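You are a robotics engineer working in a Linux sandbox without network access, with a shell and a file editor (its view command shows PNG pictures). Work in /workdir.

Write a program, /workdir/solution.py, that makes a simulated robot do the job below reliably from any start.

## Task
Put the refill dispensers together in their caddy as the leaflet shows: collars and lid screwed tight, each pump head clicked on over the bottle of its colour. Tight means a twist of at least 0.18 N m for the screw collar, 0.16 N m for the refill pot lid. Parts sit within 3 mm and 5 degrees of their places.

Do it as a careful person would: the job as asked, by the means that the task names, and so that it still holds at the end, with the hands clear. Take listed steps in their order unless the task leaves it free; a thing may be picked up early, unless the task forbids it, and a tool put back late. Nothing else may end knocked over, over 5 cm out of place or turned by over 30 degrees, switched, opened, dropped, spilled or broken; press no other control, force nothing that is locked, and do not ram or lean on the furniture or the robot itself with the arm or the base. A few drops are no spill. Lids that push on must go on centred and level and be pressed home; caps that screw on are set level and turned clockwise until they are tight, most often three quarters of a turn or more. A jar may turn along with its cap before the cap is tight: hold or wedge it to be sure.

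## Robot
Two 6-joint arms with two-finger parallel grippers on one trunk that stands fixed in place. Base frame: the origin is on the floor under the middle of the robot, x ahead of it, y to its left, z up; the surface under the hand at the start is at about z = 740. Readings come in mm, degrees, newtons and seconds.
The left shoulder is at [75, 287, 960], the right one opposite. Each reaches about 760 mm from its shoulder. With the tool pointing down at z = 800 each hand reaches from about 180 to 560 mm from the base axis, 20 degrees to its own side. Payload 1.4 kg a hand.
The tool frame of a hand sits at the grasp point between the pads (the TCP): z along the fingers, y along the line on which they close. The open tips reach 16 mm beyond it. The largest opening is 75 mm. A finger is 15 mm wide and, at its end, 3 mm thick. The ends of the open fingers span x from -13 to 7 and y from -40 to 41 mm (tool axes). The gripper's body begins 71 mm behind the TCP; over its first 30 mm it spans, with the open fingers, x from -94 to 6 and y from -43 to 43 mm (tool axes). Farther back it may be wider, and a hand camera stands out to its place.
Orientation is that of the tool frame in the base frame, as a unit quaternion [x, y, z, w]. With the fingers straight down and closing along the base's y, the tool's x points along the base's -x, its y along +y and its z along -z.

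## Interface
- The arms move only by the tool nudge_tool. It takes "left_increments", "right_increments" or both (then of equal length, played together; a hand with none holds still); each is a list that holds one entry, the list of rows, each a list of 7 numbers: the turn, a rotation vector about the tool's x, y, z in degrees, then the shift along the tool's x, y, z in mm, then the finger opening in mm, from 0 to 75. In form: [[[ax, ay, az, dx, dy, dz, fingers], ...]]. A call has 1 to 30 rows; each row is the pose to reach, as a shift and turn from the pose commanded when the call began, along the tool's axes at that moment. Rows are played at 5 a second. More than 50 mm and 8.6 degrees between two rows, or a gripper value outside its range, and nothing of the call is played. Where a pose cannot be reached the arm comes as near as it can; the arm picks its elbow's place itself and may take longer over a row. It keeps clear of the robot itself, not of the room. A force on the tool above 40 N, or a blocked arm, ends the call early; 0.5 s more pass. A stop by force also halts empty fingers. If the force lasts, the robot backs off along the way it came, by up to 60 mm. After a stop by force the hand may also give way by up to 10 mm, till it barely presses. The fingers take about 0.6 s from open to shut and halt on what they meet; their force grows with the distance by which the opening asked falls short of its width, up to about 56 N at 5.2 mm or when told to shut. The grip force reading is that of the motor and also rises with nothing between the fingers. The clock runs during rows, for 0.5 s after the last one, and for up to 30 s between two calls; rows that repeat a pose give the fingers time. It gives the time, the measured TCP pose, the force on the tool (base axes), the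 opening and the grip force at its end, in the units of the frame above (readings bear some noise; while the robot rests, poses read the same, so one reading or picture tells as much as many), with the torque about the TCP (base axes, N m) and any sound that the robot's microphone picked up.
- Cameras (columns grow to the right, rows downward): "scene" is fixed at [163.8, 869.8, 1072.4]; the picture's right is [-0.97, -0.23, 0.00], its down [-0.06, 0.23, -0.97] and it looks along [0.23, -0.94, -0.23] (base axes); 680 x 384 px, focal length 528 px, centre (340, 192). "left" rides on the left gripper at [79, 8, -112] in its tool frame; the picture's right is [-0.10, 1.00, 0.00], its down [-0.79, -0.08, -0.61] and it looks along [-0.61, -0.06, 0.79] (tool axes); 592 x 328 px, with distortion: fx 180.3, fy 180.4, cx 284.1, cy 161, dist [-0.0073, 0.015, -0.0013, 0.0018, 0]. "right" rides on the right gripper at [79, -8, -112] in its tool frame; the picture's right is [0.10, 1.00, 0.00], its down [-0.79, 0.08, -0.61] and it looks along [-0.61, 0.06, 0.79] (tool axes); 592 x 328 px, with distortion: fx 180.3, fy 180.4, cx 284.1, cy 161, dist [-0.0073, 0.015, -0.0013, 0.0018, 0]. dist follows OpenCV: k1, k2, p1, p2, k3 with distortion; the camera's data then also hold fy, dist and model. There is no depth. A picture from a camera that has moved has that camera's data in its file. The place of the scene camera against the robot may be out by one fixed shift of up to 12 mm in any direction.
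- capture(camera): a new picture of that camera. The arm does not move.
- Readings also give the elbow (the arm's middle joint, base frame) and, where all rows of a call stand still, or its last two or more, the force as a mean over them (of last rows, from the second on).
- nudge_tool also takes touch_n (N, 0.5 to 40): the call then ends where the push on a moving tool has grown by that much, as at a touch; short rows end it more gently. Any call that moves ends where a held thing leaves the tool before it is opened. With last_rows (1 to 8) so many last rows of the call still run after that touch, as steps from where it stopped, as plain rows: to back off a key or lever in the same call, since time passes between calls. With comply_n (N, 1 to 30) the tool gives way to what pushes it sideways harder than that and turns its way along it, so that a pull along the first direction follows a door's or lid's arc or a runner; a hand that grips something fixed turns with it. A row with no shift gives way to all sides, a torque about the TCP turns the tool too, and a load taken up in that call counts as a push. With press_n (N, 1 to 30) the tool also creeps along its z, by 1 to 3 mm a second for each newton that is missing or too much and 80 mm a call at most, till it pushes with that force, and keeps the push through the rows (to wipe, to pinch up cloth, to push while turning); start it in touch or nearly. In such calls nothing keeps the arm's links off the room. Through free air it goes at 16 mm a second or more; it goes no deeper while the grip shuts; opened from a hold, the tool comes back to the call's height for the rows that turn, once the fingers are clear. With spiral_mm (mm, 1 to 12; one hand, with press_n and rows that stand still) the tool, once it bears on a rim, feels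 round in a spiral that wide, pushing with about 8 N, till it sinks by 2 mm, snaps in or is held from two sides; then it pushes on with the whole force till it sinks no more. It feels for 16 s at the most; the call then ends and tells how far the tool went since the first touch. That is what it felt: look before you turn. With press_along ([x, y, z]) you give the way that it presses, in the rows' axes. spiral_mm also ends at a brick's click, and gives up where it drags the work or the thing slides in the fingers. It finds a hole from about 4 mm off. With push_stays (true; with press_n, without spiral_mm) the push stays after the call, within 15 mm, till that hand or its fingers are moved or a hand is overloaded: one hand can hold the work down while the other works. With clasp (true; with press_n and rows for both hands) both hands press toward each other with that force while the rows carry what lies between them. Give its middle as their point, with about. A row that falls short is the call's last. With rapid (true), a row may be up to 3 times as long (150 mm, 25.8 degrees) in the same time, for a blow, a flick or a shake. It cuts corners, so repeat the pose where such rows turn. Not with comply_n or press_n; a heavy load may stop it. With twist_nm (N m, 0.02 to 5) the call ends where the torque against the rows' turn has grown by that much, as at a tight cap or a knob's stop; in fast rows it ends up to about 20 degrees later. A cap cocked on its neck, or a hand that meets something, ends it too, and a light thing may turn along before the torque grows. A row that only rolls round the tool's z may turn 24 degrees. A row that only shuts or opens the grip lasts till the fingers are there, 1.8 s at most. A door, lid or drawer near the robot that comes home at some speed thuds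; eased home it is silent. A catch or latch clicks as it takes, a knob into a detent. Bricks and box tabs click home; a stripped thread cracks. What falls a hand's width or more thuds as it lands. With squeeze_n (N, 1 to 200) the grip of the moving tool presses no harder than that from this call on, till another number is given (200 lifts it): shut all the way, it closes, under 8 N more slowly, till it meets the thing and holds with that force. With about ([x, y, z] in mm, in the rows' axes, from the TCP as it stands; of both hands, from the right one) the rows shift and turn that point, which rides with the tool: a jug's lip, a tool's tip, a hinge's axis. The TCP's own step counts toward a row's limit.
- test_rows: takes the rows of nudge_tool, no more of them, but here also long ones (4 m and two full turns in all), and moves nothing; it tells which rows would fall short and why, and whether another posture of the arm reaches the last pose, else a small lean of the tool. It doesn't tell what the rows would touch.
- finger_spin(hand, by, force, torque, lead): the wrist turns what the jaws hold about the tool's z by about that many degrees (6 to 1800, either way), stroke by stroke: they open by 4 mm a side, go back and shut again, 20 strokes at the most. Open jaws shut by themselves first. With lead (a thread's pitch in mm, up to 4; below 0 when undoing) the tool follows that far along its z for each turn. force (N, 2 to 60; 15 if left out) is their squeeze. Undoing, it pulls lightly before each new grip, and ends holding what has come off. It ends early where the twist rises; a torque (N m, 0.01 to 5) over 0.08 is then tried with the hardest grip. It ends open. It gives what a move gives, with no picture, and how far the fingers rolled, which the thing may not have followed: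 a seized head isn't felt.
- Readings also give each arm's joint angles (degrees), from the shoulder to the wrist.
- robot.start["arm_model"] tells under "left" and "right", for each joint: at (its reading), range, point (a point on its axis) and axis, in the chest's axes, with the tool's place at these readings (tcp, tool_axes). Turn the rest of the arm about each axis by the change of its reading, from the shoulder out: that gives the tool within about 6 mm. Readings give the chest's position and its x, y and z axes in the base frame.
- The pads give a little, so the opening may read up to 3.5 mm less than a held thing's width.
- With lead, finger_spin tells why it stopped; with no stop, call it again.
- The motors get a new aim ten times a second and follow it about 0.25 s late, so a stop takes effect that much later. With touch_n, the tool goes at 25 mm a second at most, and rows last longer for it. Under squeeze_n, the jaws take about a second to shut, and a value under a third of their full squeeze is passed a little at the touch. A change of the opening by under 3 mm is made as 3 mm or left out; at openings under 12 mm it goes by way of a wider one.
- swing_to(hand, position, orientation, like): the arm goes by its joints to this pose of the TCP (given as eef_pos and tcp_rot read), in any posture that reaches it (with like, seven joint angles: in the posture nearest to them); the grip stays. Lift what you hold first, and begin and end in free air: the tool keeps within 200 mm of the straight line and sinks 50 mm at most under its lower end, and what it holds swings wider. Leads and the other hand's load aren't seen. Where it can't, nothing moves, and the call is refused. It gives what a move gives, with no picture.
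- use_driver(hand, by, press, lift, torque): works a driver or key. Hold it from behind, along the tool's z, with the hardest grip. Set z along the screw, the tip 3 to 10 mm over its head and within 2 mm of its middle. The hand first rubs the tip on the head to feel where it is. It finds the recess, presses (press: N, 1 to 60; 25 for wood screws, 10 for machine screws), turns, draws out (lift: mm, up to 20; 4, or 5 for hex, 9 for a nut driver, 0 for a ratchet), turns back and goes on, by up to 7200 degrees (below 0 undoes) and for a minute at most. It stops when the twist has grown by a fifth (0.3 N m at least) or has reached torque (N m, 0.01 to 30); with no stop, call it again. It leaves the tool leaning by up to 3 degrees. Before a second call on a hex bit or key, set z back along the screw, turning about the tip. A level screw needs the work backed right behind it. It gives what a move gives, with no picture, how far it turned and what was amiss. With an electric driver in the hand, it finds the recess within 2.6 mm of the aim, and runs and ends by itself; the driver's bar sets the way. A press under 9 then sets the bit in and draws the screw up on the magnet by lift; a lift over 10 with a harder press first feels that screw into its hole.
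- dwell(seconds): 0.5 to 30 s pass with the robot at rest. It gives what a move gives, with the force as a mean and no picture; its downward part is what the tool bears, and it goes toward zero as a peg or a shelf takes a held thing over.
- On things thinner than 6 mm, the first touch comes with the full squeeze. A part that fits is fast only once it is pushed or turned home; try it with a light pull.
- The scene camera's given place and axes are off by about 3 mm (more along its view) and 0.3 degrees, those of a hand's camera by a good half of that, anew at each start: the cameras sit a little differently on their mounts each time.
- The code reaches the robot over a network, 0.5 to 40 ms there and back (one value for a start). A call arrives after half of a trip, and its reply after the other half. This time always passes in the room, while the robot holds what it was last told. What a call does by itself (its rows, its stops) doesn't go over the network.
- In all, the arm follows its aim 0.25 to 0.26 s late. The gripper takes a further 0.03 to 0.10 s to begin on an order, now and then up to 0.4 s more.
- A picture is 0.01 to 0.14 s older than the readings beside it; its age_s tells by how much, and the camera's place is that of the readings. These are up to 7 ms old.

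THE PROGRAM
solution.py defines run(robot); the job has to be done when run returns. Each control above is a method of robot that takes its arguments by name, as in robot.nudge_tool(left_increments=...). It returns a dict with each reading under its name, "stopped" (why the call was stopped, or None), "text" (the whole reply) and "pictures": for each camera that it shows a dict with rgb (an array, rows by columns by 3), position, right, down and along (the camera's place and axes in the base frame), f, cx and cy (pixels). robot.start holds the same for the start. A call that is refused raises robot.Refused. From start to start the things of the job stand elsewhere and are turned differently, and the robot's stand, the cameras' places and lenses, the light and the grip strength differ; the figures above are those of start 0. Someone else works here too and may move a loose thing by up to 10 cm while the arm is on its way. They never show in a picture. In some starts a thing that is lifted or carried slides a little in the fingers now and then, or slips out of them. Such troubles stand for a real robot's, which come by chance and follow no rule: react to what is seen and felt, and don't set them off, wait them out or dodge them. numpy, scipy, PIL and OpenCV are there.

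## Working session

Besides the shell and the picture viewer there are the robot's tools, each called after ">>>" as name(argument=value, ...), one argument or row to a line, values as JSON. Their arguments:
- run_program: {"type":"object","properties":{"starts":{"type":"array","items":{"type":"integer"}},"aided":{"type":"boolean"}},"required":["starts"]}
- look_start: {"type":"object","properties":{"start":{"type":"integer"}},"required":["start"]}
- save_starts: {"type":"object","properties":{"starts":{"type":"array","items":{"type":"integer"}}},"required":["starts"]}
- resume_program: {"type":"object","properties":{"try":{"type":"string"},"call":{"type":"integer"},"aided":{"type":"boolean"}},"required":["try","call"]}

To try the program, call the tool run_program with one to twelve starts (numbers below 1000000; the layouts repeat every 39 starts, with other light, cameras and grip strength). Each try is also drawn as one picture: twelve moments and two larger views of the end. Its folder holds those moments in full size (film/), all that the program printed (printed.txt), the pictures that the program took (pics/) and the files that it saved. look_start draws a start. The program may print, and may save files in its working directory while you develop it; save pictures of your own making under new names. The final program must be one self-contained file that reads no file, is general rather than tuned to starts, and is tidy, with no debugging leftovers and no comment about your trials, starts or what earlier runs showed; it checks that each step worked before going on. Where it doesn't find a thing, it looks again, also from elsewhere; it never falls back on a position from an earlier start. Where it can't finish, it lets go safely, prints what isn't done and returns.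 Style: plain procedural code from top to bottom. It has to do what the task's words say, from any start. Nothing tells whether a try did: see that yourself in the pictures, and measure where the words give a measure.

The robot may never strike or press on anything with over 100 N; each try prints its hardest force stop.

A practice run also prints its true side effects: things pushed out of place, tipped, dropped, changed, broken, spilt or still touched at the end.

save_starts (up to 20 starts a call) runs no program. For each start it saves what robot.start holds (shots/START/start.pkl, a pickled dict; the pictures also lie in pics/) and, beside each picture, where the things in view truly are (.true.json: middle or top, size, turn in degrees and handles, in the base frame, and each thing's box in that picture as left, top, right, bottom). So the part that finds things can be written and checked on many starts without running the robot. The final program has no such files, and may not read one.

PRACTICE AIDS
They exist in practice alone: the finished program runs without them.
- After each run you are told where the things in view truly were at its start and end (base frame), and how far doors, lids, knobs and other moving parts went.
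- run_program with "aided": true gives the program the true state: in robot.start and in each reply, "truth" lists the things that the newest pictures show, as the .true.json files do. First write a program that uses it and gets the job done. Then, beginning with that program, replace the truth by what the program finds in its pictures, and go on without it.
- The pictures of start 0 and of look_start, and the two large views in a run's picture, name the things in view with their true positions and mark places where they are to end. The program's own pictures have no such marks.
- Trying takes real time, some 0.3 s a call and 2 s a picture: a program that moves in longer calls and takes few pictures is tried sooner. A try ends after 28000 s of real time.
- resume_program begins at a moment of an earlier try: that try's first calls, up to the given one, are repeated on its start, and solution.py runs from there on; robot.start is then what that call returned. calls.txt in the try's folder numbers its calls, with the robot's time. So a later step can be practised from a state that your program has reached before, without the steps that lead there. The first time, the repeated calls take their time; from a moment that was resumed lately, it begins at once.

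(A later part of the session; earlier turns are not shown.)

```bash
cd /workdir; cat src/60_clear.py src/62_looking.py
```

```text
# ---------------------------------------------------------------- keeping clear

@functools.lru_cache(None)
def gripper_balls(opening):
    """Balls that make up the hand, as rows of centre and radius in the tool frame."""
    balls = []
    for z in (16, 10, 3, -4, -12, -20, -29, -38, -48, -56, -62, -70):
        front = np.interp(-z, (-16, 20, 48, 62), (-6, -42, -74, -94))
        thick = np.interp(-z, (-16, 20, 48, 62), (3, 11, 22, 26))
        thin = np.interp(-z, (20, 48), (3, thick))
        for share in np.linspace(0, 1, int((7 - front) / 12) + 2):
            for outward in (0, thick + share * (thin - thick)):
                balls += [(7 + share * (front - 7), side * (opening / 2 + outward), z, 0) for side in (-1, 1)]
    balls += [(x, y, -86, 16) for x in (-79, -56, -32, -9) for y in (-28, -9, 9, 28)]
    balls += [(-44, 0, -120, 32), (-44, 0, -166, 45), (87, 0, -123, 25)] + [(x, 0, -127, 8) for x in (5, 25, 45)]
    return np.array(balls)


@functools.lru_cache(None)
def thing_balls(kind):
    """Points on a thing's skin, in the form of gripper_balls."""
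    points = []
    for is_round, low, high in SOLIDS[kind]:
        for z in np.linspace(low[2], high[2], int((high[2] - low[2]) / 12) + 2):
            if is_round:
                points += [high[0] * heading(angle) + z * UP for angle in range(0, 360, 45)]
            else:
                xs, ys = (np.linspace(low[i], high[i], int((high[i] - low[i]) / 14) + 2) for i in (0, 1))
                points += [(x, y, z) for x in xs for y in ys[[0, -1]]] + [(x, y, z) for x in xs[[0, -1]] for y in ys]
    return np.c_[points, np.zeros(len(points))]


def placed(T, balls):
    return np.c_[apply(T, balls[:, :3]), balls[:, 3]]


def gap_to(thing, balls):
    """The least distance between balls and a thing."""
    local = (balls[:, :3] - thing.T[:3, 3]) @ thing.T[:3, :3]
    nearest = np.inf
    for is_round, low, high in SOLIDS[thing.kind]:
        out = np.abs(local - (low + high) / 2) - (high - low) / 2
        if is_round:
            out = np.c_[np.hypot(local[:, 0], local[:, 1]) - high[0], out[:, 2]]
        distance = np.linalg.norm(np.maximum(out, 0), axis=1) + np.minimum(out.max(1), 0)
        nearest = min(nearest, (distance - balls[:, 3]).min())
    return nearest


def clearance(balls, skip=()):
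    """The least distance between balls and the things that stand about, up to 40."""
    nearest = 40.0
    low, high = (balls[:, :3] - balls[:, 3:]).min(0) - nearest, (balls[:, :3] + balls[:, 3:]).max(0) + nearest
    for thing in things_of("shelf", "leaflet", "wall", "cloth", "rack", *RESTS):
        if thing.held is None and thing not in skip:
            middle, half = extent(thing.kind)
            middle, half = apply(thing.T, middle), np.abs(thing.T[:3, :3]) @ half
            if (middle + half > low).all() and (middle - half < high).all():
                nearest = min(nearest, gap_to(thing, balls))
    return nearest


def headroom(balls):
    """How far the lowest ball is over the table or a board."""
    return (balls[:, 2] - balls[:, 3] - ground_at(balls[:, :3], 5)).min()


def hand_balls(hand):
    """The hand with what it holds."""
    balls, load = gripper_balls(round(width(hand))), S.holding[hand]
    return balls if load is None else np.vstack([balls, placed(load.held, thing_balls(load.kind))])


def arm_balls(hand, q):
    """Balls that make up the elbow, the forearm and the wrist's motors, in the base frame."""
    _, points, axes = arm_chain(hand, q + S.zero[hand])
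    middles = [points[2], (points[2] + points[3]) / 2, points[3], points[4] + 55 * SIDE[hand] * axes[4]]
    return placed(S.stand[hand], np.c_[middles, [55, 45, 45, 42]])


def drawn_in(hand, T):
    """The pose, brought toward the shoulder as far as the arm's reach asks for; or None."""
    inward = unit((shoulder(hand) - T[:3, 3]) * [1, 1, 0])
    for distance in range(0, 160, 10):
        nearer = pose(T[:3, 3] + distance * inward, T[:3, :3])
        if joint_room(joints_at(hand, nearer)) > 3:
            return nearer
    return None


def travel(hand, goal, opening=None):
    """Takes the hand up, across and down to the goal, no higher than it must go to clear everything."""
    if S.working not in (None, hand):
        travel(S.working, parking_pose(S.working))
    S.working = hand
    start, balls = aim(hand), hand_balls(hand)
    if opening is not None:
        balls = np.vstack([balls, gripper_balls(round(opening))])
    enough = min(4, *(clearance(placed(T, balls)) - 1 for T in (start, goal)))
    is_plumb = np.abs(difference(goal, start)[[0, 1, 3, 4, 5]]).max() < 8
    ways = [(0, [S.aim[hand]], way) for way in [straight(hand, start, goal, 20)] if way and is_plumb]
    for height in () if ways else np.arange(min(start[2, 3], goal[2, 3]), 1100, 20):
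        a, b = (drawn_in(hand, raised(T, height - T[2, 3])) if height > T[2, 3] else T for T in (start, goal))
        up, down = (None, None) if a is None or b is None else (straight(hand, start, a, 25), straight(hand, b, goal, 20))
        if up and down:
            qa, qb = up[-1], joints_at(hand, b)
            across = np.vstack([part for q in np.linspace(qa, qb, 4 + int(np.abs(qb - qa).max() / 2.5))
                                for part in (placed(tool_at(hand, q), balls), arm_balls(hand, q) - [0, 0, 0, 12])])
            ends = clearance(np.vstack([placed(tool_at(hand, q), balls) for q in up + down]))
            lack = max(17 - min(clearance(across), headroom(across)), 0) + 3 * max(enough - ends, 0)
            ways.append((lack, up, sweep(hand, qa, qb) + down))
            if lack == 0:
                break
    lack, up, onward = min(ways, key=lambda way: way[0], default=(np.inf, None, None))
    if lack > 0:
        note("  travel lacks", round(lack, 1))
    if lack > 25:
        raise Mishap("there is no free way")
    play(hand, up + onward + onward[-1:], opening, len(up) - 1)
    check_way(hand)


def stance_cost(hand, T, opening, rise, skip=(), wanted=12.0):
    """How bad it is to come down from a height to pose T and work there; infinite where it cannot be done."""
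    q = joints_at(hand, T)
    room = joint_room(q)
    if room < 4 or (room := min(room, joint_room(joints_at(hand, raised(T, rise))))) < 4:
        return np.inf
    balls = placed(T, gripper_balls(round(opening)))
    column = np.vstack([balls + [0, 0, z, 0] for z in np.linspace(0, rise, int(np.ceil(rise / 15)) + 1)])
    gap = min(clearance(np.vstack([column, arm_balls(hand, q)]), skip), headroom(balls[balls[:, 3] > 0]))
    if gap < wanted / 4:
        return np.inf
    return (max(22 - room, 0) / 12) ** 2 + (3 * max(1 - gap / wanted, 0)) ** 2 + (q[5] / 100) ** 2
# ---------------------------------------------------------------- looking closely

def hidden_share(eye, target, blinds):
    """How much of what lies round a point these things hide from an eye."""
    points = target + 8 * np.vstack([np.eye(3), -np.eye(3)])
    return np.any([is_hidden(apply(inverse(b.T), eye), apply(inverse(b.T), points), b.kind, 3) for b in blinds], 0).mean()


def viewpoint(target, distance, skip=(), direction=None):
    """The best hand and pose for a picture of a point, if asked from a direction; and how bad they are."""
    best = np.inf, None, None
    blinds = [thing for thing in things_of("rack", *RESTS) if thing not in skip]
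    hands = [hand for hand in SIDE if S.holding[hand] is None]
    for hand, yaw, pitch, lean, extra in itertools.product(hands, (0, -35, 35, -70, 70), (12, 25, 0, 38, 50), (19, 7), (0, 35, 70)):
        R = tool_axes(bearing(target - shoulder(hand)) + yaw, pitch)
        ray = R @ rot_y(-lean) @ UP
        eye = target - (distance + extra) * ray
        cost = 0.5 * (hand != S.working) + (extra / 40) ** 2 + 4 * (pitch > 40)
        cost += 12 * (1 + ray @ direction) if direction is not None else (yaw / 90) ** 2 + ((pitch + lean - 30) / 25) ** 2
        T = pose(eye - R @ MOUNT[hand][:3, 3], R)
        if cost < best[0] and (cost := cost + stance_cost(hand, T, 75, 0, wanted=35)) < best[0]:
            best = min(best, (cost + 8 * hidden_share(eye, target, blinds), hand, T), key=lambda option: option[0])
    return best


def look_at(target, distance, skip=(), direction=None):
    _, hand, T = viewpoint(target, distance, skip, direction)
    if hand is None:
        raise Mishap("no hand can get a view of the place")
    travel(hand, T, 75)
    return look(hand)


def slant(angle):
    """The direction of a camera that looks down at a slant, from the robot's side or by an angle beside it."""
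    return unit(UP - 0.6 * heading(angle))


def standing(thing, loose, upward=0.3):
    """The freedoms of a thing that stands on something."""
    is_round = thing.kind in ("lid", "collar", "insert") and abs(thing.T[2, 2]) > 0.9
    return [loose, loose, upward, 0.1, 0.1, 0.01 if is_round else loose * (3 if thing.kind == "head" else 1)]


def refit(thing, views, spread, reaches=(4, 3, 2, 2), scatter=0.0, about=None):
    """Fits a thing anew near where it is thought to be; tells whether the views bear that out, None where they hide it."""
    others = [other for other in things_of("rack", *RESTS) if other is not thing]
    shifts = [np.zeros(3)] + [scatter * heading(angle) for angle in range(0, 360, 60) if scatter]
    yaws = (0, -8, 8) if thing.kind == "head" or thing.kind in JARS and thing.seat is None else (0,)
    starts = [moved(thing.T, np.r_[shift, 0, 0, yaw]) for shift in shifts for yaw in yaws]
    fits = [fit_edges(thing, T, views, spread, reaches, others, SWELL[thing.kind], about) for T in starts]
    fit = max(fits, key=lambda fit: fit.match - 0.012 * np.linalg.norm(difference(fit.T, thing.T) * [1, 1, 1, 0, 0, 0.5 * (thing.kind in JARS)]))
    note("  refit", thing.kind, fit.count, round(fit.match, 2), round(fit.size, 3), difference(fit.T, thing.T))
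    if fit.count < 12:
        return None
    if fit.match < (0.55 if thing.kind in ("caddy", "rack") else 0.45):
        return False
    thing.T, thing.match = fit.T, fit.match
    if thing is S.caddy:
        follow_caddy()
    return True


def rack_places():
    return [things_of("rack")[0].T @ pose([along, 0, 10]) for along in RACK_HOLES]


def in_rack(thing):
    return thing.kind == "insert" and thing.seat is None and thing.T[2, 2] > 0.9


def resight(thing, views, loose, reaches=(4, 3, 2, 2), scatter=0.0):
    """Like refit for a thing that stands about; an insert in the rack is placed by the rack."""
    if in_rack(thing):
        rack, board = things_of("rack")[0], things_of("board")[0]
        rack.T = board.T @ pose([0, RACK_Y, BOARD_TOP])
        if refit(rack, views[-1:], [4, 4, 1, 0.2, 0.2, 2], (6, 4, 3, 2, 2), 6):
            board.T = pose([*apply(rack.T, [0, -RACK_Y, 0])[:2], TABLE], rot_z(bearing(rack.T[:, 0])))
            for insert in filter(in_rack, things_of("insert")):
                insert.T = min(rack_places(), key=lambda T: np.linalg.norm((T - insert.T)[:3, 3]))
            sight = pose(thing.T[:3, 3], rot_z(bearing((thing.T - views[-1].camera)[:, 3])))
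            return refit(thing, views, [0.3, 1.5, 0.3, 0.1, 0.1, 0.01], (3, 2, 2), about=sight)
    is_grazing = unit(views[-1].camera[:3, 3] - centre(thing))[2] < 0.45
    return refit(thing, views, standing(thing, loose, 1.5 if is_grazing else 0.3), reaches, scatter)


def sweeps(last):
    """Ever more pictures in which to look for a thing: round its last place, then all over the table."""
    if last is not None:
        yield [look_at(last, 300, direction=slant(angle)) for angle in (-50, 50)]
    board, tray = things_of("board")[0], things_of("tray")[0]
    sides = [(board, -1), (tray, 1)] if last is None or last[1] < 0 else [(tray, 1), (board, -1)]
    for near, side in sides:
        yield [look_at(near.T[:3, 3] + [x, side * y, 0], 270, direction=unit(UP - [0.4, 0, 0]))
               for x, y in ((-90, 110), (150, 90), (150, -90), (-90, -110), (-60, -280), (120, -280))]


def locate(thing):
    """Finds a loose thing from close by, and looks farther round where it is not at its last place."""
    last, views = None if thing.T is None else centre(thing), []
    distance = 190 + np.linalg.norm(extent(thing.kind)[1])
    for direction in () if last is None else (None, slant(-45), slant(45)) if in_rack(thing) else (None,):
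        views.append(look_at(last, distance, [thing], direction))
        if in_rack(thing) and resight(thing, views[-1:], 3, scatter=4):
            return
    if views and find(thing, views, last) and thing.score > 1.5 and thing.T[2, 2] > 0.9:
        return
    for views in itertools.chain([views] if views else [], sweeps(last)):
        if find(thing, views):
            place = centre(thing)
            close = [look_at(place, distance, [thing], slant(angle)) for angle in (-45, 45)]
            if find(thing, close, place):
                return
    if thing.T is not None and not in_rack(thing):
        thing.T = None
    raise Mishap("it is not to be seen")


def follow_caddy():
    """Moves what sits in the caddy along with it."""
    for thing in S.things:
        if thing.seat is not None:
            thing.T = seat_at(*thing.seat)


def seat_at(pocket, height):
    return S.caddy.T @ seat_pose(pocket, height)


def likely_caddies(views):
    """Poses near which the views may show the caddy, going by its empty pockets and by the colours of its jars."""
    jars, yaw = [jar for jar in things_of(*JARS) if jar.seat], bearing(S.caddy.T[:, 0])
    guesses = [pose(T[:3, 3], rot_z(yaw + wrap(bearing(T[:, 0]) - yaw, 180))) @ pose([along, 0, 0])
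               for view in views if len(jars) < 3 for _, T in caddy_guesses(view)[:2] for along in (0, -62, 62)]
    layers = []
    for jar in jars:
        share, x = share_maps(views, (jar.colour,), jar.T[2, 3] + SOLIDS[jar.kind][0][2][2])[0], POCKETS[jar.seat[0]]
        layers += [(share, x - 20, x + 20, -20, 20, 2), (share, x - 32, x + 32, -32, 32, -0.7)]
    if layers:
        T = best_patch(layers, yaw + np.arange(-60, 61, 4), True)
        guesses += [T] + [moved(T, np.r_[size * heading(angle), 0, 0, 0]) for size in (9, 18) for angle in range(0, 360, 45)]
    return guesses


def locate_caddy():
    """Finds the caddy from close by, and looks farther round where it is not at its last place."""
    caddy, inside = S.caddy, [thing for thing in S.things if thing.seat]
    enough = 0.75 - 0.035 * min(len(inside), 4)

    def shows(view):
        return refit(caddy, [view], standing(caddy, 5), (6, 4, 3, 2, 2)) and caddy.match > enough

    first = look_at(centre(caddy), 260, inside + [caddy])
    if shows(first):
        return
    for views in itertools.chain([[first]], sweeps(centre(caddy))):
        fits = [fit_edges(caddy, T, views, standing(caddy, 10), (7, 5, 3, 2, 2), inside) for T in likely_caddies(views)]
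        best = max(fits, key=lambda fit: fit.match * (fit.count > 60))
        note("  caddy search", len(views), best.count, best.match, difference(best.T, caddy.T))
        if best.match > enough and best.count > 60:
            caddy.T = best.T
            follow_caddy()
            if shows(look_at(centre(caddy), 260, inside + [caddy])):
                return
    raise Mishap("the caddy is not to be seen")


def lettering(view, side):
    """How much more fine detail the middle of a long side of the caddy has than the wood round it."""
    along, up = np.meshgrid(np.arange(-60, 60.1, 0.5), np.arange(4, 26.1, 0.5))
    face = apply(S.caddy.T, np.stack([along, np.full_like(along, 38 * side), up], -1))
    light = np.log(sample(view.image.mean(2), project(view.lens, view.camera, face), cv2.INTER_CUBIC).clip(0) + 4)
    detail = np.abs(cv2.GaussianBlur(light, (0, 0), 1.5, sigmaY=2.5) - cv2.GaussianBlur(light, (0, 0), 6, sigmaY=2.5))
    band = np.abs(up - 15) < 5
    return np.percentile(detail[band & (np.abs(along) < 26)], 75) / np.percentile(detail[np.abs(along) > 32], 75)


def find_front():
    """Tells the caddy's front by its logo, and turns its pose round where that is on the other side."""
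    caddy, votes = S.caddy, []
    faces = [(side, apply(caddy.T, [0, 38 * side, 15]), unit(1.3 * side * caddy.T[:3, 1] + UP)) for side in (-1, 1)]
    side, middle, direction = min(faces, key=lambda face: viewpoint(face[1], 150, [caddy], face[2])[0])
    for turn in (0, -25, 25):
        view = look_at(middle, 150, [caddy], rot_z(turn) @ direction)
        if not refit(caddy, [view], standing(caddy, 5), (6, 4, 3, 2, 2)):
            raise Mishap("it is not where it was")
        votes.append(np.log(lettering(view, side) / 1.7))
        note("  lettering", side, np.exp(votes[-1]) * 1.7)
        if abs(sum(votes)) > 0.35:
            break
    if (sum(votes) > 0) == (side > 0):
        caddy.T = caddy.T @ pose([0, 0, 0], rot_z(180))
```

```bash
cd /workdir; cat src/65_grips.py src/70_handling.py
```

```text
# ---------------------------------------------------------------- choosing grips

# Width, height of the pads' middle over the foot, and how far that point lies beyond the TCP.
GRIP = {"bottle": (40, 60, 0), "pot": (40, 35, 7), "lid": (43.4, 11, 8), "collar": (30, 11.5, 8),
        "head": (18, 11.5, 8), "insert": (12, 97, 8), "caddy": (21, 23, 6)}
# From what height a thing is taken, and from what height it is put.
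RISE = {"bottle": (60, 45), "pot": (50, 45), "lid": (45, 30), "collar": (45, 50), "head": (45, 30),
        "insert": (95, 100), "caddy": (45, 20)}
# After what turn about its axis a thing looks the same, as far as grips go.
PERIOD = {"bottle": 90, "pot": 90, "lid": 15, "collar": 15, "insert": 15, "head": 360, "caddy": 360}
ENDWISE = (0, 13.5, 166.5, 180, 193.5, 346.5)  # grips on a head from its back to the tip of its nozzle


def grips(kind, rolls):
    """The grips on a kind of thing, as the hand's yaw, pitch and roll in the thing's frame."""
    yaws = {"caddy": (90, 270), "head": (65, 90, 115, 262, 270, 278) + ENDWISE}.get(kind, range(0, 360, PERIOD[kind]))
    low, high = {"caddy": (7.5, 45), "insert": (-45, 60)}.get(kind, (-180, 180))
    return itertools.product(yaws, np.arange(low, high, 7.5), rolls)


def is_endwise(kind, yaw):
    return kind == "head" and yaw in ENDWISE


def grip_width(kind, yaw):
    return 35 if is_endwise(kind, yaw) else GRIP[kind][0]


@functools.lru_cache(None)
def grip_pose(kind, yaw, pitch, roll=0):
    """The tool's pose in the frame of a thing that it grips."""
    _, height, beyond = GRIP[kind]
    R = tool_axes(yaw, pitch, roll)
    if is_endwise(kind, yaw):
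        return pose([0, -8.5, 11 if 40 < pitch < 75 else 13.5] - R @ [0, 0, 7 if abs(pitch) < 40 else 11], R)
    return pose(height * UP - beyond * R[:, 2], R)


def sinking(T, size, opening):
    """By how much a pose has to be raised for the fingers to stay off the ground between two openings."""
    balls = np.vstack([gripper_balls(round(gap)) for gap in (size, (size + opening) / 2, opening)])
    return max(2.5 - headroom(placed(T, balls[balls[:, 3] == 0])), 0)


def stack_at(T):
    """The things that stand on the upright axis through pose T."""
    return [thing for thing in things_of(*RESTS) if np.linalg.norm((thing.T - T)[:2, 3]) < 8]


def stances(thing, places, putting, seated=False, rolls=(0,), ignored=()):
    """For each hand and grip, the cheapest of the places (cost, pose) at which it can take or put the thing."""
    kind, best = thing.kind, {}
    for extra, T in sorted(places, key=lambda place: place[0]):
        skip = [thing, *ignored] + (stack_at(T) if seated else []) + (things_of("rack") if kind == "insert" and T[2, 2] > 0.9 else [])
        for grip in grips(kind, rolls):
            yaw, pitch, roll = grip
            P, size, endwise = T @ grip_pose(kind, *grip), grip_width(kind, yaw), is_endwise(kind, yaw)
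            if P[2, 2] > -0.55 or abs(P[2, 1]) > 0.1 + abs(roll) / 57 or seated and endwise:
                continue
            base = extra + ((180 - tilt_of(P)) / 28) ** 2 + (roll / 12) ** 2
            base += 1.5 * np.cos(np.radians(yaw)) ** 2 * seated
            base += endwise * (2 + (yaw % 180 > 0) + 8 * (P[2, 0] < -0.45 and not putting))
            base += (kind == "head") * seated * (max(abs(pitch) - 15, 0) / 5) ** 2
            base += sum(5 * (np.abs(difference(P, failed)) < 15).all() for failed in thing.failed)
            hands = [hand for hand in SIDE if base < best.get((hand, grip), (np.inf,))[0] and joint_room(joints_at(hand, P)) > 3]
            opening, allowed = size + (10 if putting else 17), 9 if putting or endwise and T[2, 2] < 0.9 else 5.5
            sink = sinking(P, size, opening) if hands and P[2, 3] < TABLE + 45 else 0
            for hand in hands if sink < allowed else ():
                known = best.get((hand, grip), (np.inf,))[0]
                cost = base + (2.4 * sink / allowed) ** 2 + stance_cost(hand, raised(P, sink), opening, RISE[kind][putting], skip)
                if cost < known and not putting and kind != "insert":
                    eye = (P @ MOUNT[hand])[:3, 3]
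                    cost += sum(1.5 * hidden_share(eye + UP * z, apply(T, middle_of(kind)), things_of("rack")) for z in (0, 12, 45))
                if cost < known:
                    best[hand, grip] = cost, T
    return best


def in_the_way(thing):
    """The loose part that most hinders the grip that would else be best for a thing, or None."""
    loose = [other for other in things_of(*RESTS) if other not in (thing, S.caddy) and other.seat is None and not in_rack(other)]
    takes = stances(thing, [(0, thing.T)], False, ignored=loose)
    if not takes:
        return None
    grip = min(takes, key=lambda take: takes[take][0])[1]
    balls = placed(thing.T @ grip_pose(thing.kind, *grip), gripper_balls(round(grip_width(thing.kind, grip[0]) + 17)))
    return min((other for other in loose if gap_to(other, balls) < 12), key=lambda other: gap_to(other, balls), default=None)


def endings(kind, puts, slack=(0,), known=()):
    """For each way to hold a thing, the cheapest of these puts and those known; it may be let go askew by the slack."""
    ends = dict(known)
    for ((hand, put), (cost, T)), askew in itertools.product(puts.items(), slack):
        key, end = (hand, put[0] % PERIOD[kind], wrap(put[1] + askew), put[2]), (cost + (askew / 7) ** 2, put, T)
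        ends[key] = min(ends.get(key, end), end, key=lambda option: option[0])
    return ends


def link(kind, takes, ends):
    """The cheapest way to take and put with one grip."""
    plan = SimpleNamespace(cost=np.inf)
    for (hand, take), (cost, _) in takes.items():
        more, put, T = ends.get((hand, take[0] % PERIOD[kind], *take[1:]), (np.inf, None, None))
        if cost + more < plan.cost:
            plan = SimpleNamespace(cost=cost + more, hand=hand, take=take, put=put, goal=T,
                                   turn=grip_pose(kind, *put) @ inverse(grip_pose(kind, *take)))
    return plan


def room_map(skip):
    """For each cell of the table, how far it is to the nearest thing or edge."""
    free = S.table.astype(np.uint8)
    for thing in things_of("tray", "board", "leaflet", "wall", "rack", *RESTS):
        for points in hulls(thing.kind) if thing is not skip else ():
            cells = cv2.convexHull(np.round((apply(thing.T, points)[:, 1::-1] - [YS[0], XS[0]]) / CELL).astype(np.int32))
            cv2.drawContours(free, [cells], 0, 0, 1 if thing.kind in ("tray", "board") else -1)
    return CELL * cv2.distanceTransform(free, cv2.DIST_L2, 5)


def room_for(kind, R, spots, room):
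    """How much room a thing, turned by R, has on each of the spots."""
    points = spots[:, None] + ((thing_balls(kind)[:, :3] - middle_of(kind)) @ R.T)[:, :2]
    return sample(room, (points[..., ::-1] - [YS[0], XS[0]]) / CELL).min(1)


def free_places(thing, R, room, count):
    """Places (cost, pose) in easy reach where the thing, turned by R, has room to rest."""
    spots = np.array(list(itertools.product(range(270, 520, 15), range(-480, 481, 15))), float)
    gaps = room_for(thing.kind, R, spots, room)
    costs = (np.maximum(45 - gaps, 0) / 16) ** 2 + np.where(gaps > 9, 0, np.inf)
    costs += (np.linalg.norm(spots - centre(thing)[:2], axis=1) / 300) ** 2
    costs += np.min([((np.linalg.norm(spots - shoulder(hand)[:2], axis=1) - 350) / 70) ** 2 for hand in SIDE], 0)
    places = []
    while len(places) < count and costs.min() < np.inf:
        spot = spots[costs.argmin()]
        places.append((costs.min(), resting(thing.kind, R, spot)))
        costs[np.linalg.norm(spots - spot, axis=1) < 70] = np.inf
    return places


def plan_relay(thing, takes, ends):
    """The best move to another place on the table, counting the moves that take the thing on from there.

    A small thing that stands far out may be taken with the fingers leaning sideways.
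    """
    kind, room, best, rolls = thing.kind, room_map(thing), SimpleNamespace(cost=np.inf), (0,)
    if kind in ("lid", "collar", "head") and abs(thing.T[2, 2]) > 0.9 and all(cost > 6 for cost, _ in takes.values()):
        rolls = (0, -8, 8, -16, 16)
        takes = stances(thing, [(0, thing.T)], False, rolls=rolls)
    for rest in sorted(RESTS[kind], key=lambda R: -R[2, 2]):
        if takes and rest[2, 2] > thing.T[2, 2] - 0.2:
            yaws = range(0, PERIOD[kind] if abs(rest[2, 2]) > 0.9 else 360, 30)
            places = [(cost + 2 + link(kind, stances(thing, [(0, T)], False), ends).cost, T)
                      for yaw in yaws for cost, T in free_places(thing, rot_z(yaw) @ rest, room, 3)]
            puts = stances(thing, [place for place in places if place[0] < best.cost], True, rolls=rolls)
            slack = (0,) if kind == "caddy" else (0, -7.5, 7.5, -15, 15)
            best = min(best, link(kind, takes, endings(kind, puts, slack)), key=lambda plan: plan.cost)
            ends = endings(kind, puts, slack, ends)
    return best


def plan_drag(thing):
    """The best hand, first pose and pull for shut fingertips that lean onto a thing's far edge from the robot's side."""
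    best, points = (np.inf, None, None, None), placed(thing.T, thing_balls(thing.kind))
    for hand, aside, length in itertools.product(SIDE, (0, -15, 15, -30, 30, -45, 45), (25, 50, 75)):
        outward = (centre(thing) - shoulder(hand))[:2]
        course = bearing(outward) + aside
        pull = -length * heading(course)
        way = np.vstack([points + np.r_[share * pull, 0] for share in (0.5, 1)])
        base = (aside / 30) ** 2 + ((np.clip(np.linalg.norm(outward) - 420, 25, 75) - length) / 25) ** 2
        base += (max(8 - clearance(way, [thing]), 0) / 4) ** 2 + length * (ground_at(way[:, :3], 3).max() > ground_at(centre(thing)))
        for spin, lean, short in itertools.product((-90, 90), (45, 52, 58), (0, 7, 14)) if base < best[0] else ():
            R = tool_axes(course, lean) @ rot_z(spin)
            beyond = ((points[:, :3] - centre(thing)) @ heading(course)).max() + 5 - short
            T = pose(np.r_[centre(thing)[:2], points[:, 2].max() + 3] + beyond * heading(course) - 16 * R[:, 2], R)
            cost = base + (lean / 40) ** 2 + (short / 5) ** 2
            cost += sum(stance_cost(hand, pose(share * pull) @ T, 0, rise, [thing], 8) for share, rise in ((0, 6), (0.5, 6), (1, 35)))
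            best = min(best, (cost, hand, T, pull), key=lambda option: option[0])
    return best


def caddy_places():
    """Places (cost, pose) for the caddy at which both hands can work on it."""
    room, places = room_map(S.caddy), []
    spots = np.array(list(itertools.product(range(300, 481, 15), range(-150, 166, 15))), float)
    for yaw in range(0, 181, 10):
        pockets = spots[:, None] + np.outer(POCKETS, heading(yaw)[:2])
        left, right = (np.linalg.norm(pockets - shoulder(hand)[:2], axis=2) for hand in SIDE)
        costs = (np.maximum(np.c_[right[:, :3] - 400, left[:, :3] - 460, left[:, 3] - 420], 0) ** 2).sum(1) / 40 ** 2
        costs += (np.maximum(320 - pockets[..., 0], 0) ** 2).sum(1) / 25 ** 2 + 2 * np.cos(np.radians(yaw)) ** 2
        gaps = room_for("caddy", rot_z(yaw), spots, room)
        costs += (np.maximum(35 - gaps, 0) / 14) ** 2
        places += [(cost, pose([*spot, TABLE], rot_z(yaw))) for cost, spot, gap in zip(costs, spots, gaps) if gap > 11]
    return sorted(places, key=lambda place: place[0])[:10]
# ---------------------------------------------------------------- taking and putting

SQUEEZE = {"bottle": 200, "pot": 200, "lid": 30, "collar": 30, "head": 200, "insert": 25, "caddy": 200}
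WEIGHT = {"bottle": 0.8, "pot": 0.5, "lid": 0.1, "collar": 0.1, "head": 0.1, "insert": 0.1, "caddy": 1.5}


def held_pose(hand):
    return tool(hand) @ S.holding[hand].held


def measure_load(thing, views, T, before):
    """The pose of a thing in the fingers of a tool at T; it may have slid down and tipped about their line."""
    others, swell = [other for other in things_of("rack", *RESTS) if other is not thing], SWELL[thing.kind]
    pads = pose(apply(T, [0, 0, GRIP[thing.kind][2]]), rot_z(bearing(T[:, 1]) - 90))
    tips = thing.kind in ("bottle", "pot", "insert")
    firm = fit_edges(thing, before, views, [0.15, 0.4, 0.15, 0.2, 0.2, 0.3], (2, 2), others, swell, pads)
    slid = max((fit_edges(thing, turned(raised(before, -slide), pads[:3, 3], tilt * pads[:3, 1]), views,
                          [0.15, 0.4, 2, 0.2, 2 if tips else 0.5, 0.3], (3, 2, 2), others, swell, pads)
                for slide in (0, 3, 6, 9, 12) for tilt in ((0, -4, 4) if tips else (0,))),
               key=lambda fit: fit.match - 0.006 * np.abs(difference(fit.T, before)[2:]).sum())
    drift = np.abs(difference(firm.T, before)[:3]).max()
    return slid if slid.match > max(firm.match + 0.1 - 0.15 * (drift > 1), 0.6) and slid.T[2, 3] < before[2, 3] + 1 else firm


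def check_load(hand):
    """Measures anew how the held thing lies in the fingers; a thin insert is seen against three backgrounds."""
    thing, start, views = S.holding[hand], aim(hand), []
    for aside in (-9, 9, 0) if thing.kind == "insert" else (0,):
        if views or aside:
            go(hand, start @ pose([0, aside, 0]))
        views.append(look(hand))
    for view in views:
        view.camera = views[-1].camera
    fit = measure_load(thing, views, tool(hand), held_pose(hand))
    note("  load", thing.kind, fit.count, round(fit.match, 2), round(fit.size, 3), difference(fit.T, held_pose(hand)), width(hand))
    thing.T, thing.held = fit.T, inverse(tool(hand)) @ fit.T
    return views[-1]


def shut_on(hand, expected, squeeze):
    """Shuts the fingers; opens them again where they do not hold something of the expected width."""
    opening = S.opening[hand]
    play(hand, [S.q[hand]] * 2, 0, 1, squeeze_n=squeeze)
    if not -5 < width(hand) - expected < 3 + expected / 12:
        found = width(hand)
        set_fingers(hand, opening)
        raise Mishap(f"the fingers shut to {found:.0f} mm instead of {expected:.0f} mm")


def pick(thing, plan):
    """Comes down on a thing with two looks on the way, grips it and lifts it."""
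    hand, kind, views = plan.hand, thing.kind, []
    grip, size = grip_pose(kind, *plan.take), grip_width(kind, plan.take[0])

    def over(height):
        return raised(thing.T @ grip, height + sinking(thing.T @ grip, size, size + 17))

    thing.failed.append(over(0))
    travel(hand, over(45), size + 17)
    for height, reaches in ((12, (6, 4, 3, 2, 2)), (0, (4, 3, 2, 2))):
        views.append(look(hand))
        if resight(thing, views[-1:], 4, reaches) is False or not in_rack(thing) and resight(thing, views, 2) is False:
            raise Mishap("it is not where it was")
        creep(hand, over(height), 12 if height else 4)
    if settle(hand, over(0), 1.0) > 3:
        raise Mishap("the hand does not get down to it")
    if is_endwise(kind, plan.take[0]) and thing.T[2, 2] < 0.9:
        creep(hand, over(-6), 2)
    shut_on(hand, size, 20 if is_endwise(kind, plan.take[0]) else SQUEEZE[kind])
    T = tool(hand)
    thing.T = pose(-T[:3, 1] * (inverse(T) @ thing.T @ grip)[1, 3]) @ thing.T
    refit(thing, [look(hand)], standing(thing, 0.4 if in_rack(thing) else 1.5), scatter=1.5)
    thing.home, thing.held, thing.seat, thing.failed, S.holding[hand] = thing.T, inverse(T) @ thing.T, None, [], thing
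    note("  shut", width(hand), difference(thing.held, inverse(grip)))
    S.load[hand] = lead_for(hand, S.q[hand], UP * WEIGHT[kind], np.zeros(3))
    shift(hand, UP * (92 if in_rack(thing) else 25), pace=12)
    if kind != "insert":
        check_load(hand)


def empty(hand):
    thing = S.holding[hand]
    thing.T = held_pose(hand)
    thing.held, S.holding[hand], S.load[hand] = None, None, np.zeros(6)


def withdraw(hand, height):
    """Lifts the hand straight up, as far as the arm's reach lets it."""
    for rise in range(int(height), 0, -5):
        if straight(hand, aim(hand), raised(tool(hand), rise)):
            go(hand, raised(tool(hand), rise), pace=12)
            return


def let_go(hand, rise=45):
    opening = min(width(hand) + 12, 75)
    empty(hand)
    set_fingers(hand, opening)
    withdraw(hand, rise)


def bear(hand, T, force, radii=(0, 0), turns=0.0):
    """Pushes the held thing down with a force at its pose T, circling from one radius to the other."""
    held, rows = S.holding[hand].held, []
    shares = np.linspace(0, 1, int(7 * turns))
    offsets = [np.interp(s, (0, 1), radii) * heading(360 * turns * s) for s in shares] + [np.zeros(3)] * 3
    for offset in offsets:
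        q = joints_at(hand, moved(T @ inverse(held), np.r_[offset, 0, 0, 0]))
        if joint_room(q) < 0:
            raise Mishap("a pose is out of reach")
        rows.append(q + S.load[hand] + lead_for(hand, q, -UP * force, held[:3, 3]))
    play(hand, filled(hand, rows, 5, 1.2))


def relax(hand):
    """Takes a push off slowly."""
    play(hand, filled(hand, [S.q[hand] + S.load[hand]] * 2, 8, 2))


def hold_at(hand, T, tolerance=0.6):
    """Brings the held thing to pose T; tells whether it has got there."""
    held = S.holding[hand].held
    return settle(hand, T @ inverse(held), tolerance, held[:3, 3]) < 3


def set_down(hand, T, rest):
    """Puts the held thing on the table at pose T, from which it settles into the resting pose."""
    thing = S.holding[hand]
    T = resting(thing.kind, T[:3, :3], apply(rest, middle_of(thing.kind)))
    travel(hand, raised(T, 22) @ inverse(thing.held))
    check_load(hand)
    T = raised(T, sinking(T @ inverse(thing.held), width(hand), width(hand) + 12))
    creep(hand, raised(T, 1) @ inverse(thing.held))
    bear(hand, T, 1 + WEIGHT[thing.kind])
    let_go(hand, 60)
    thing.T = rest


def drag(thing):
    """Pulls a thing that cannot be gripped where it is toward the robot, with the fingertips on its top."""
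    cost, hand, T, pull = plan_drag(thing)
    note(" drag", cost, hand, T, pull)
    if cost == np.inf:
        raise Mishap("no hand can get at it")
    end = pose(pull) @ T
    travel(hand, raised(end, 30), 0)
    creep(hand, raised(end, 6), 12)
    if settle(hand, raised(T, 4), 1.2, tries=4) < 4:
        way = straight(hand, T, end, 8) or [S.q[hand]]
        play(hand, filled(hand, [q + lead_for(hand, q, -2.5 * UP, 16 * UP) for q in way[:1] * 3 + way + way[-1:]], 8, 2))
        thing.T = pose(pull) @ thing.T
        relax(hand)
    go(hand, raised(end, 8), pace=12)
    withdraw(hand, 30)


def move_away(thing, hindered):
    """Stands a thing on a free spot far from the caddy and from the thing that it has hindered."""
    def places():
        room = room_map(thing)
        for other, distance in ((hindered, 170), (S.caddy, 190)):
            room = room * (np.hypot(XS[:, None] - other.T[0, 3], YS - other.T[1, 3]) > distance)
        return [place for yaw in range(0, 360, 45) for place in free_places(thing, rot_z(yaw) @ thing.T[:3, :3], room, 3)]

    plan = fetch(thing, places, False, False)
    set_down(plan.hand, plan.goal @ plan.turn, plan.goal)


def fetch(thing, goals, seated, may_clear=True):
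    """Takes a thing up so that it can be put at one of the goals; where no grip does, it or what hinders is moved first."""
    kind = thing.kind
    for _ in range(6):
        locate_caddy() if thing is S.caddy else locate(thing)
        takes, ends = stances(thing, [(0, thing.T)], False), endings(kind, stances(thing, goals(), True, seated))
        plan = link(kind, takes, ends)
        relay = plan_relay(thing, takes, ends) if plan.cost > 14 else SimpleNamespace(cost=np.inf)
        note(" plan", thing.kind, thing.colour, centre(thing), round(tilt_of(thing.T)), round(bearing(thing.T[:, 0])), len(takes), len(ends),
             [(round(p.cost, 1), p.hand, p.take, p.put, p.goal[:3, 3], round(tilt_of(p.goal))) for p in (plan, relay) if hasattr(p, "hand")])
        if plan.cost < relay.cost + 6:
            pick(thing, plan)
            return plan
        if relay.cost < np.inf:
            pick(thing, relay)
            set_down(relay.hand, relay.goal @ relay.turn, relay.goal)
        elif may_clear and not takes and (other := in_the_way(thing)) is not None:
            move_away(other, thing)
        elif ends and not in_rack(thing):
            drag(thing)
        else:
            break
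    raise Mishap("no grip takes it there")


def put_aside(hand):
    """Puts the held thing on a free spot of the table, or an insert back into the rack."""
    thing = S.holding[hand]
    if thing.kind == "insert" and thing.home[2, 2] > 0.9:
        base = raised(thing.home, -REST["insert"])
        travel(hand, raised(base, HOVER["insert"][0]) @ inverse(thing.held))
        if not (descend(hand, base) and hold_at(hand, raised(base, CATCH["insert"] + 3)) and feel_in(hand, base)):
            raise Mishap("it does not go back into the rack")
        let_go(hand)
        return
    thing.T, room = held_pose(hand), room_map(thing)
    places = [(cost + stance_cost(hand, T @ inverse(thing.held), width(hand) + 12, RISE[thing.kind][1]), T)
              for yaw in range(0, 360, 45) for cost, T in free_places(thing, rot_z(yaw) @ thing.home[:3, :3], room, 3)]
    cost, T = min(places, key=lambda place: place[0], default=(np.inf, None))
    if cost == np.inf:
        raise Mishap("there is no place to put it")
    set_down(hand, T, T)


def recover():
    """Gets the hands empty and clear after a mishap; tells whether they are."""
    try:
        for hand in sorted(SIDE, key=lambda hand: hand != S.working):
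            thing = S.holding[hand]
            if thing is not None and width(hand) < 3:
                empty(hand)
                thing.T = resting(thing.kind, RESTS[thing.kind][0], centre(thing))
            if hand == S.working:
                relax(hand)
                if S.holding[hand] is None and S.opening[hand] == 0:
                    set_fingers(hand, min(width(hand) + 12, 75))
                withdraw(hand, 50 if S.holding[hand] is None else RISE[thing.kind][1])
            if S.holding[hand] is not None:
                put_aside(hand)
    except Mishap as mishap:
        print(f"getting clear: {mishap}")
        return False
    return True
```

```bash
cd /workdir; cat src/75_screwing.py src/80_job.py
```

```text
# ---------------------------------------------------------------- screwing

LEAD = 3.0
TIGHT = 0.28  # N m, well above what is asked for and well below what strips a thread


def stroke_range(hand, cap, pitch):
    """The longest run of grip yaws, in the cap's frame, over which the hand can turn it."""
    outward = bearing(cap.T[:3, 3] - shoulder(hand)) - bearing(cap.T[:, 0])
    runs = [[]]
    for yaw in outward + np.arange(-105, 106, 7.5):
        if stance_cost(hand, cap.T @ grip_pose(cap.kind, yaw, pitch), GRIP[cap.kind][0] + 11, 16, stack_at(cap.T)) < 2.5:
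            runs[-1].append(yaw)
        else:
            runs.append([])
    run = max(runs, key=len) or [0]
    return run[0], run[-1]


def best_strokes(cap):
    """The hand and pitch that turn the cap farthest in one stroke, and the yaws at the stroke's ends."""
    options = [(hand, pitch, *stroke_range(hand, cap, pitch)) for hand in SIDE for pitch in (0, 8, 15, 22, 30)]
    hand, pitch, last, first = max(options, key=lambda o: min(o[3] - o[2], 150) - 1.5 * o[1] + 20 * (o[0] == S.working) - 200 * (o[3] - o[2] < 20))
    if first - last < 20:
        raise Mishap("no hand can turn it there")
    return hand, pitch, last, first


def arc(hand, cap, pitch, start, end, step, force=0.0):
    """The joints that take the hand round the cap's axis between two yaws, pushing down with a force."""
    rows = []
    for yaw in np.linspace(start, end, int(abs(end - start) / step) + 2)[1:]:
        grip = grip_pose(cap.kind, yaw, pitch)
        q = joints_at(hand, cap.T @ grip)
        rows.append(q + lead_for(hand, q, -UP * force, inverse(grip)[:3, 3]))
    return rows


def yaw_on(hand, cap, near):
    """The hand's yaw in the cap's frame."""
    return near + wrap(bearing((inverse(cap.T) @ tool(hand))[:, 1]) - 90 - near)


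def twist_of(hand):
    """The clockwise twist with which the hand turns, without the joints' friction."""
    return S.reading[hand + "_ft_torque"][2] - 0.04


def tighten(hand, cap, pitch, yaw, last):
    """Turns on in small steps, pressing down so that the caddy stays; tells whether the cap got tight."""
    firm = 0
    while yaw - 4 > last - 8 and firm < 2:
        rows = arc(hand, cap, pitch, yaw, yaw - 3.6, 1.5, 10.0)
        play(hand, rows + rows[-1:])
        yaw = yaw_on(hand, cap, yaw)
        note("   tighten", round(yaw, 1), round(twist_of(hand), 2), S.reading[hand + "_ft_torque"])
        firm = firm + 1 if twist_of(hand) > TIGHT else 0
    return firm == 2


def screw(cap):
    """Turns a cap that sits on its neck clockwise, stroke by stroke, till it is tight."""
    hand, pitch, last, first = best_strokes(cap)
    note("  strokes", hand, pitch, round(last), round(first))
    size, turn, tight = GRIP[cap.kind][0], 0.0, False
    travel(hand, raised(cap.T @ grip_pose(cap.kind, first, pitch), 30), size + 11)
    sight_pocket(look(hand), cap.seat[0])
    while not tight:
        if turn > 1400:
            raise Mishap("it turns without getting tight")
        settle(hand, cap.T @ grip_pose(cap.kind, first, pitch), 1.0, tries=3)
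        shut_on(hand, size, 45)
        rows = arc(hand, cap, pitch, first, last, 7 if turn < 400 else 4, 2.5)
        stopped = play(hand, rows + rows[-1:], twist_nm=0.15)
        yaw = yaw_on(hand, cap, (first + last) / 2)
        note("  stroke", round(turn + first - yaw), stopped, round(twist_of(hand), 2), difference(tool(hand), cap.T @ grip_pose(cap.kind, yaw, pitch))[:3], width(hand))
        if stopped or twist_of(hand) > 0.15:
            tight = tighten(hand, cap, pitch, yaw, last)
            yaw = yaw_on(hand, cap, yaw)
        turn += first - yaw
        height = max(cap.seat[1] - LEAD * (first - yaw) / 360, HOME[cap.kind])
        cap.T, cap.seat = raised(cap.T, height - cap.seat[1]), (cap.seat[0], height)
        relax(hand)
        set_fingers(hand, size + 11)
        if not tight:
            play(hand, arc(hand, cap, pitch, yaw, first, 8))
    withdraw(hand, 45)
# ---------------------------------------------------------------- the job

COLOURS = ("green", "blue", "pink", "gold")  # of the jars, pocket by pocket
# Heights of a part's foot over the pocket's floor: where it may catch, where it comes to rest, and where it ends.
CATCH = {"bottle": 22, "pot": 22, "insert": 32, "collar": 95, "lid": 56, "head": 122.5}
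REST = {"bottle": 0, "pot": 0, "insert": 14, "collar": 88, "lid": 50, "head": 119}
HOME = {"bottle": 0, "pot": 0, "insert": 14, "collar": 82, "lid": 45, "head": 114}
# The heights at which it halts on its way down, and the force with which it is felt in.
HOVER = {"bottle": (47, 27), "pot": (47, 27), "insert": (114, 102, 83, 38), "collar": (138, 126, 112),
         "lid": (78, 62), "head": (147, 129)}
FEEL = {"bottle": 4.5, "pot": 4.5, "insert": 2.5, "collar": 3.5, "lid": 3.5, "head": 2.5}
# Where it is tried in turn, along the camera's view and across it.
TRIALS = ((0, 0), (2.5, 0), (-2.5, 0), (0, 2.2), (0, -2.2), (4.5, 0), (-4.5, 0))


def parts_in(pocket):
    return [thing for thing in S.things if thing.seat is not None and thing.seat[0] == pocket]


def sight_pocket(view, pocket):
    """Measures where the caddy and the jar in a pocket stand; gives the pose of that jar's foot or of the pocket."""
    seen = refit(S.caddy, [view], standing(S.caddy, 3))
    follow_caddy()
    axis = seat_at(pocket, 0)
    for jar in parts_in(pocket):
        if jar.kind in JARS and refit(jar, [view], standing(jar, 1)):
            axis[:2, 3], seen = jar.T[:2, 3], seen or jar.match > 0.6
    if not seen:
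        raise Mishap("the caddy is not where it was")
    for part in parts_in(pocket):
        part.T = raised(axis, part.seat[1])
    return axis


def height_over(hand, base):
    return held_pose(hand)[2, 3] - base[2, 3]


def bring_over(hand, pocket, turn):
    """Holds a part high over its pocket, and has the caddy looked for where it is not below."""
    thing = S.holding[hand]
    tops = [part.seat[1] + 2 * middle_of(part.kind)[2] for part in S.things if part.seat is not None]
    for _ in range(3):
        high = drawn_in(hand, seat_at(pocket, max(HOVER[thing.kind][0], max(tops, default=0) + 10)) @ turn @ inverse(thing.held))
        if high is None:
            raise Mishap("the caddy is out of reach")
        travel(hand, high)
        if refit(S.caddy, [look(hand)], standing(S.caddy, 4), (6, 4, 3, 2, 2)):
            break
        locate_caddy()


def descend(hand, base):
    """Lowers the held part to just over where it may catch; tells whether nothing has held it up."""
    return all(hold_at(hand, raised(base, height), 1.2) for height in HOVER[S.holding[hand].kind][1:])


def feel_in(hand, base):
    """Lowers the held part, circling where it catches; tells whether it has come to rest in its place."""
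    kind = S.holding[hand].kind
    catch, rest, force = CATCH[kind], REST[kind], FEEL[kind]
    through = catch - min(3.5, (catch - rest) / 2)
    bear(hand, raised(base, catch - 2), force - 1.5)
    note("  touch", difference(held_pose(hand), base))
    for radii in ((0.5, 2.5), (2.5, 4.5)):
        bear(hand, raised(base, catch), force, radii, 3)
        note("  wiggle", difference(held_pose(hand), base))
        if height_over(hand, base) < through:
            break
    height = through + 1
    while rest + 1 < height_over(hand, base) < height - 1:
        height = height_over(hand, base)
        bear(hand, pose([*held_pose(hand)[:2, 3], base[2, 3] + max(height - 6, rest)], base[:3, :3]), force - 0.5, (1, 1), 1)
        note("  down", difference(held_pose(hand), base))
    return height_over(hand, base) < min(rest + 6, through)


def press_on(hand, base):
    """Sets the held head on its stem and presses where it sinks; tells whether it has snapped on."""
    touch = raised(base, CATCH["head"] - 2)
    bear(hand, touch, 1.5)
    note("  touch", difference(held_pose(hand), base))
    top = height_over(hand, base)
    bear(hand, touch, FEEL["head"], (0.5, 2.5), 3)
    note("  wiggle", difference(held_pose(hand), base))
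    for force in (8, 13, 17, 21):
        bear(hand, pose([*held_pose(hand)[:2, 3], base[2, 3] + REST["head"]], base[:3, :3]), force)
        note("  press", force, difference(held_pose(hand), base), "snap" in S.reading["text"])
        sunk = top - height_over(hand, base)
        if "snap" in S.reading["text"] or force < 20 and sunk > 8.5:
            return True
        if sunk < 0.17 * force:
            break
    return False


def check_seat(thing, pocket, height):
    """Looks, if need be also from elsewhere, whether a part sits at this height in its pocket; gives its turn there."""
    thing.seat = pocket, height
    follow_caddy()
    for angle in (None, 0, 50):
        view = look(S.working) if angle is None else look_at(centre(thing), 170, parts_in(pocket), slant(angle))
        sight_pocket(view, pocket)
        seat = thing.T
        seen = refit(thing, [view], [0.5, 0.5, 3, 1, 1, standing(thing, 2)[5]]) and thing.match > 0.55
        miss, thing.T = difference(thing.T, seat), seat
        note("  seat", seen, miss)
        if seen and abs(miss[2]) < 5:
            return miss[5]
    thing.seat = None
    raise Mishap("it does not sit in its place")


def place_caddy():
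    """Stands the caddy where both hands can work on it."""
    if not S.front_known:
        locate_caddy()
        find_front()
        S.front_known = True
    plan = fetch(S.caddy, caddy_places, False)
    set_down(plan.hand, plan.goal, plan.goal)
    locate_caddy()


def put_in(thing, pocket):
    """Puts a jar into its pocket, an insert into its bottle, a cap on its neck or a head on its stem."""
    kind = thing.kind
    plan = fetch(thing, lambda: [(0, seat_at(pocket, REST[kind]))], True)
    hand = plan.hand
    bring_over(hand, pocket, plan.turn)
    for ahead, aside in TRIALS:
        travel(hand, seat_at(pocket, HOVER[kind][0]) @ plan.turn @ inverse(thing.held))
        base = sight_pocket(check_load(hand), pocket) @ plan.turn
        if descend(hand, base):
            base = sight_pocket(look(hand) if kind == "insert" else check_load(hand), pocket) @ plan.turn
            base = pose(rot_z(bearing(tool(hand)[:, 1]) - 90) @ [ahead, aside, 0]) @ base
            hold_at(hand, raised(base, CATCH[kind] + 3))
            note("  hover", difference(held_pose(hand), base))
            if press_on(hand, base) if kind == "head" else feel_in(hand, base):
                break
        relax(hand)
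        withdraw(hand, HOVER[kind][0] - height_over(hand, base))
    else:
        raise Mishap("it does not go in")
    relax(hand)
    thing.seat = pocket, (HOME if kind == "head" else REST)[kind]
    let_go(hand, 55 if kind == "bottle" else 40)


def set_in(thing, pocket):
    """Puts a part in its place unless it is there already, and checks it; gives its turn against that place."""
    if thing.seat is None:
        put_in(thing, pocket)
    return check_seat(thing, *thing.seat)


def screw_on(cap, pocket):
    set_in(cap, pocket)
    screw(cap)
    check_seat(cap, pocket, HOME[cap.kind])


def click_on(head, pocket):
    """Clicks a head on and turns it till its nozzle points to the caddy's front."""
    for _ in range(4):
        askew = set_in(head, pocket)
        if abs(askew) < 2.5:
            return
        options = stances(head, [(0, head.T)], True, True)
        if not options:
            break
        hand, grip = min(options, key=lambda option: options[option][0] + 2 * (option[0] != S.working))
        as_it_is = turned(head.T @ grip_pose("head", *grip), head.T[:3, 3], askew * UP)
        travel(hand, raised(as_it_is, 25), 30)
        settle(hand, as_it_is, 0.8)
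        shut_on(hand, GRIP["head"][0], 15)
        creep(hand, turned(tool(hand), head.T[:3, 3], -askew * UP))
        relax(hand)
        set_fingers(hand, 30)
        withdraw(hand, 40)
    raise Mishap("its nozzle does not point to the front")


def next_of(kind, colour=None):
    """A part of this kind that is not yet in the caddy; one whose place is known comes first."""
    loose = [thing for thing in S.things if thing.kind == kind and colour in (None, thing.colour) and thing.seat is None]
    return min(loose, key=lambda thing: np.inf if thing.T is None else thing.T[0, 3])


def look_round():
    """Calibrates the arms and finds the furniture and the parts."""
    views, T = learn_the_arms()
    learn_wood(views)
    S.caddy = new_thing("caddy", T)
    find_furniture(views)
    for T in rack_places():
        new_thing("insert", T, "white")
    for kind, colour in ([("bottle", colour) for colour in COLOURS[:3]] + [(kind, "gold") for kind in ("pot", "lid") + 3 * ("collar",)]
                         + [("head", colour) for colour in COLOURS[:3]]):
        find(new_thing(kind, None, colour), views)


def stand_back():
    """Lets go of what a hand still holds, as low over the table as it can, and parks the hands."""
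    for hand in SIDE:
        thing = S.holding[hand]
        if thing is not None:
            thing.T = held_pose(hand)
            for _, T in free_places(thing, thing.T[:3, :3], room_map(thing), 1):
                set_down(hand, T, T)
    if S.working is not None:
        travel(S.working, parking_pose(S.working))


def achieve(what, step, *arguments):
    """Tries a step till it has worked, getting clear after each mishap; tells whether it has."""
    note("STEP", what)
    for S.attempt in range(8):
        try:
            if S.attempt and S.front_known:
                locate_caddy()
            step(*arguments)
            return True
        except Mishap as mishap:
            print(f"{what}: {mishap}")
        if not any(recover() for _ in range(3)):
            break
    return False


def run(robot):
    begin(robot)
    jars = (("pot", 3), ("bottle", 0), ("bottle", 1), ("bottle", 2))
    steps = [(f"the {COLOURS[pocket]} {kind} into its pocket", set_in, kind, COLOURS[pocket], pocket) for kind, pocket in jars]
    steps += [(f"an insert into the {COLOURS[pocket]} bottle", set_in, "insert", None, pocket) for pocket in range(3)]
    steps += [(f"a collar on the {COLOURS[pocket]} bottle", screw_on, "collar", None, pocket) for pocket in range(3)]
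    steps += [(f"the {COLOURS[pocket]} head on its bottle", click_on, "head", COLOURS[pocket], pocket) for pocket in range(3)]
    steps += [("the lid on the pot", screw_on, "lid", None, 3)]
    left = [what for what, *_ in steps]
    if achieve("looking round", look_round) and achieve("the caddy to a handy place", place_caddy):
        for what, step, kind, colour, pocket in steps:
            if not achieve(what, step, next_of(kind, colour), pocket):
                break
            left.remove(what)
    achieve("the hands clear", stand_back)
    print("Not done: " + "; ".join(left) if left else "All done.")
```

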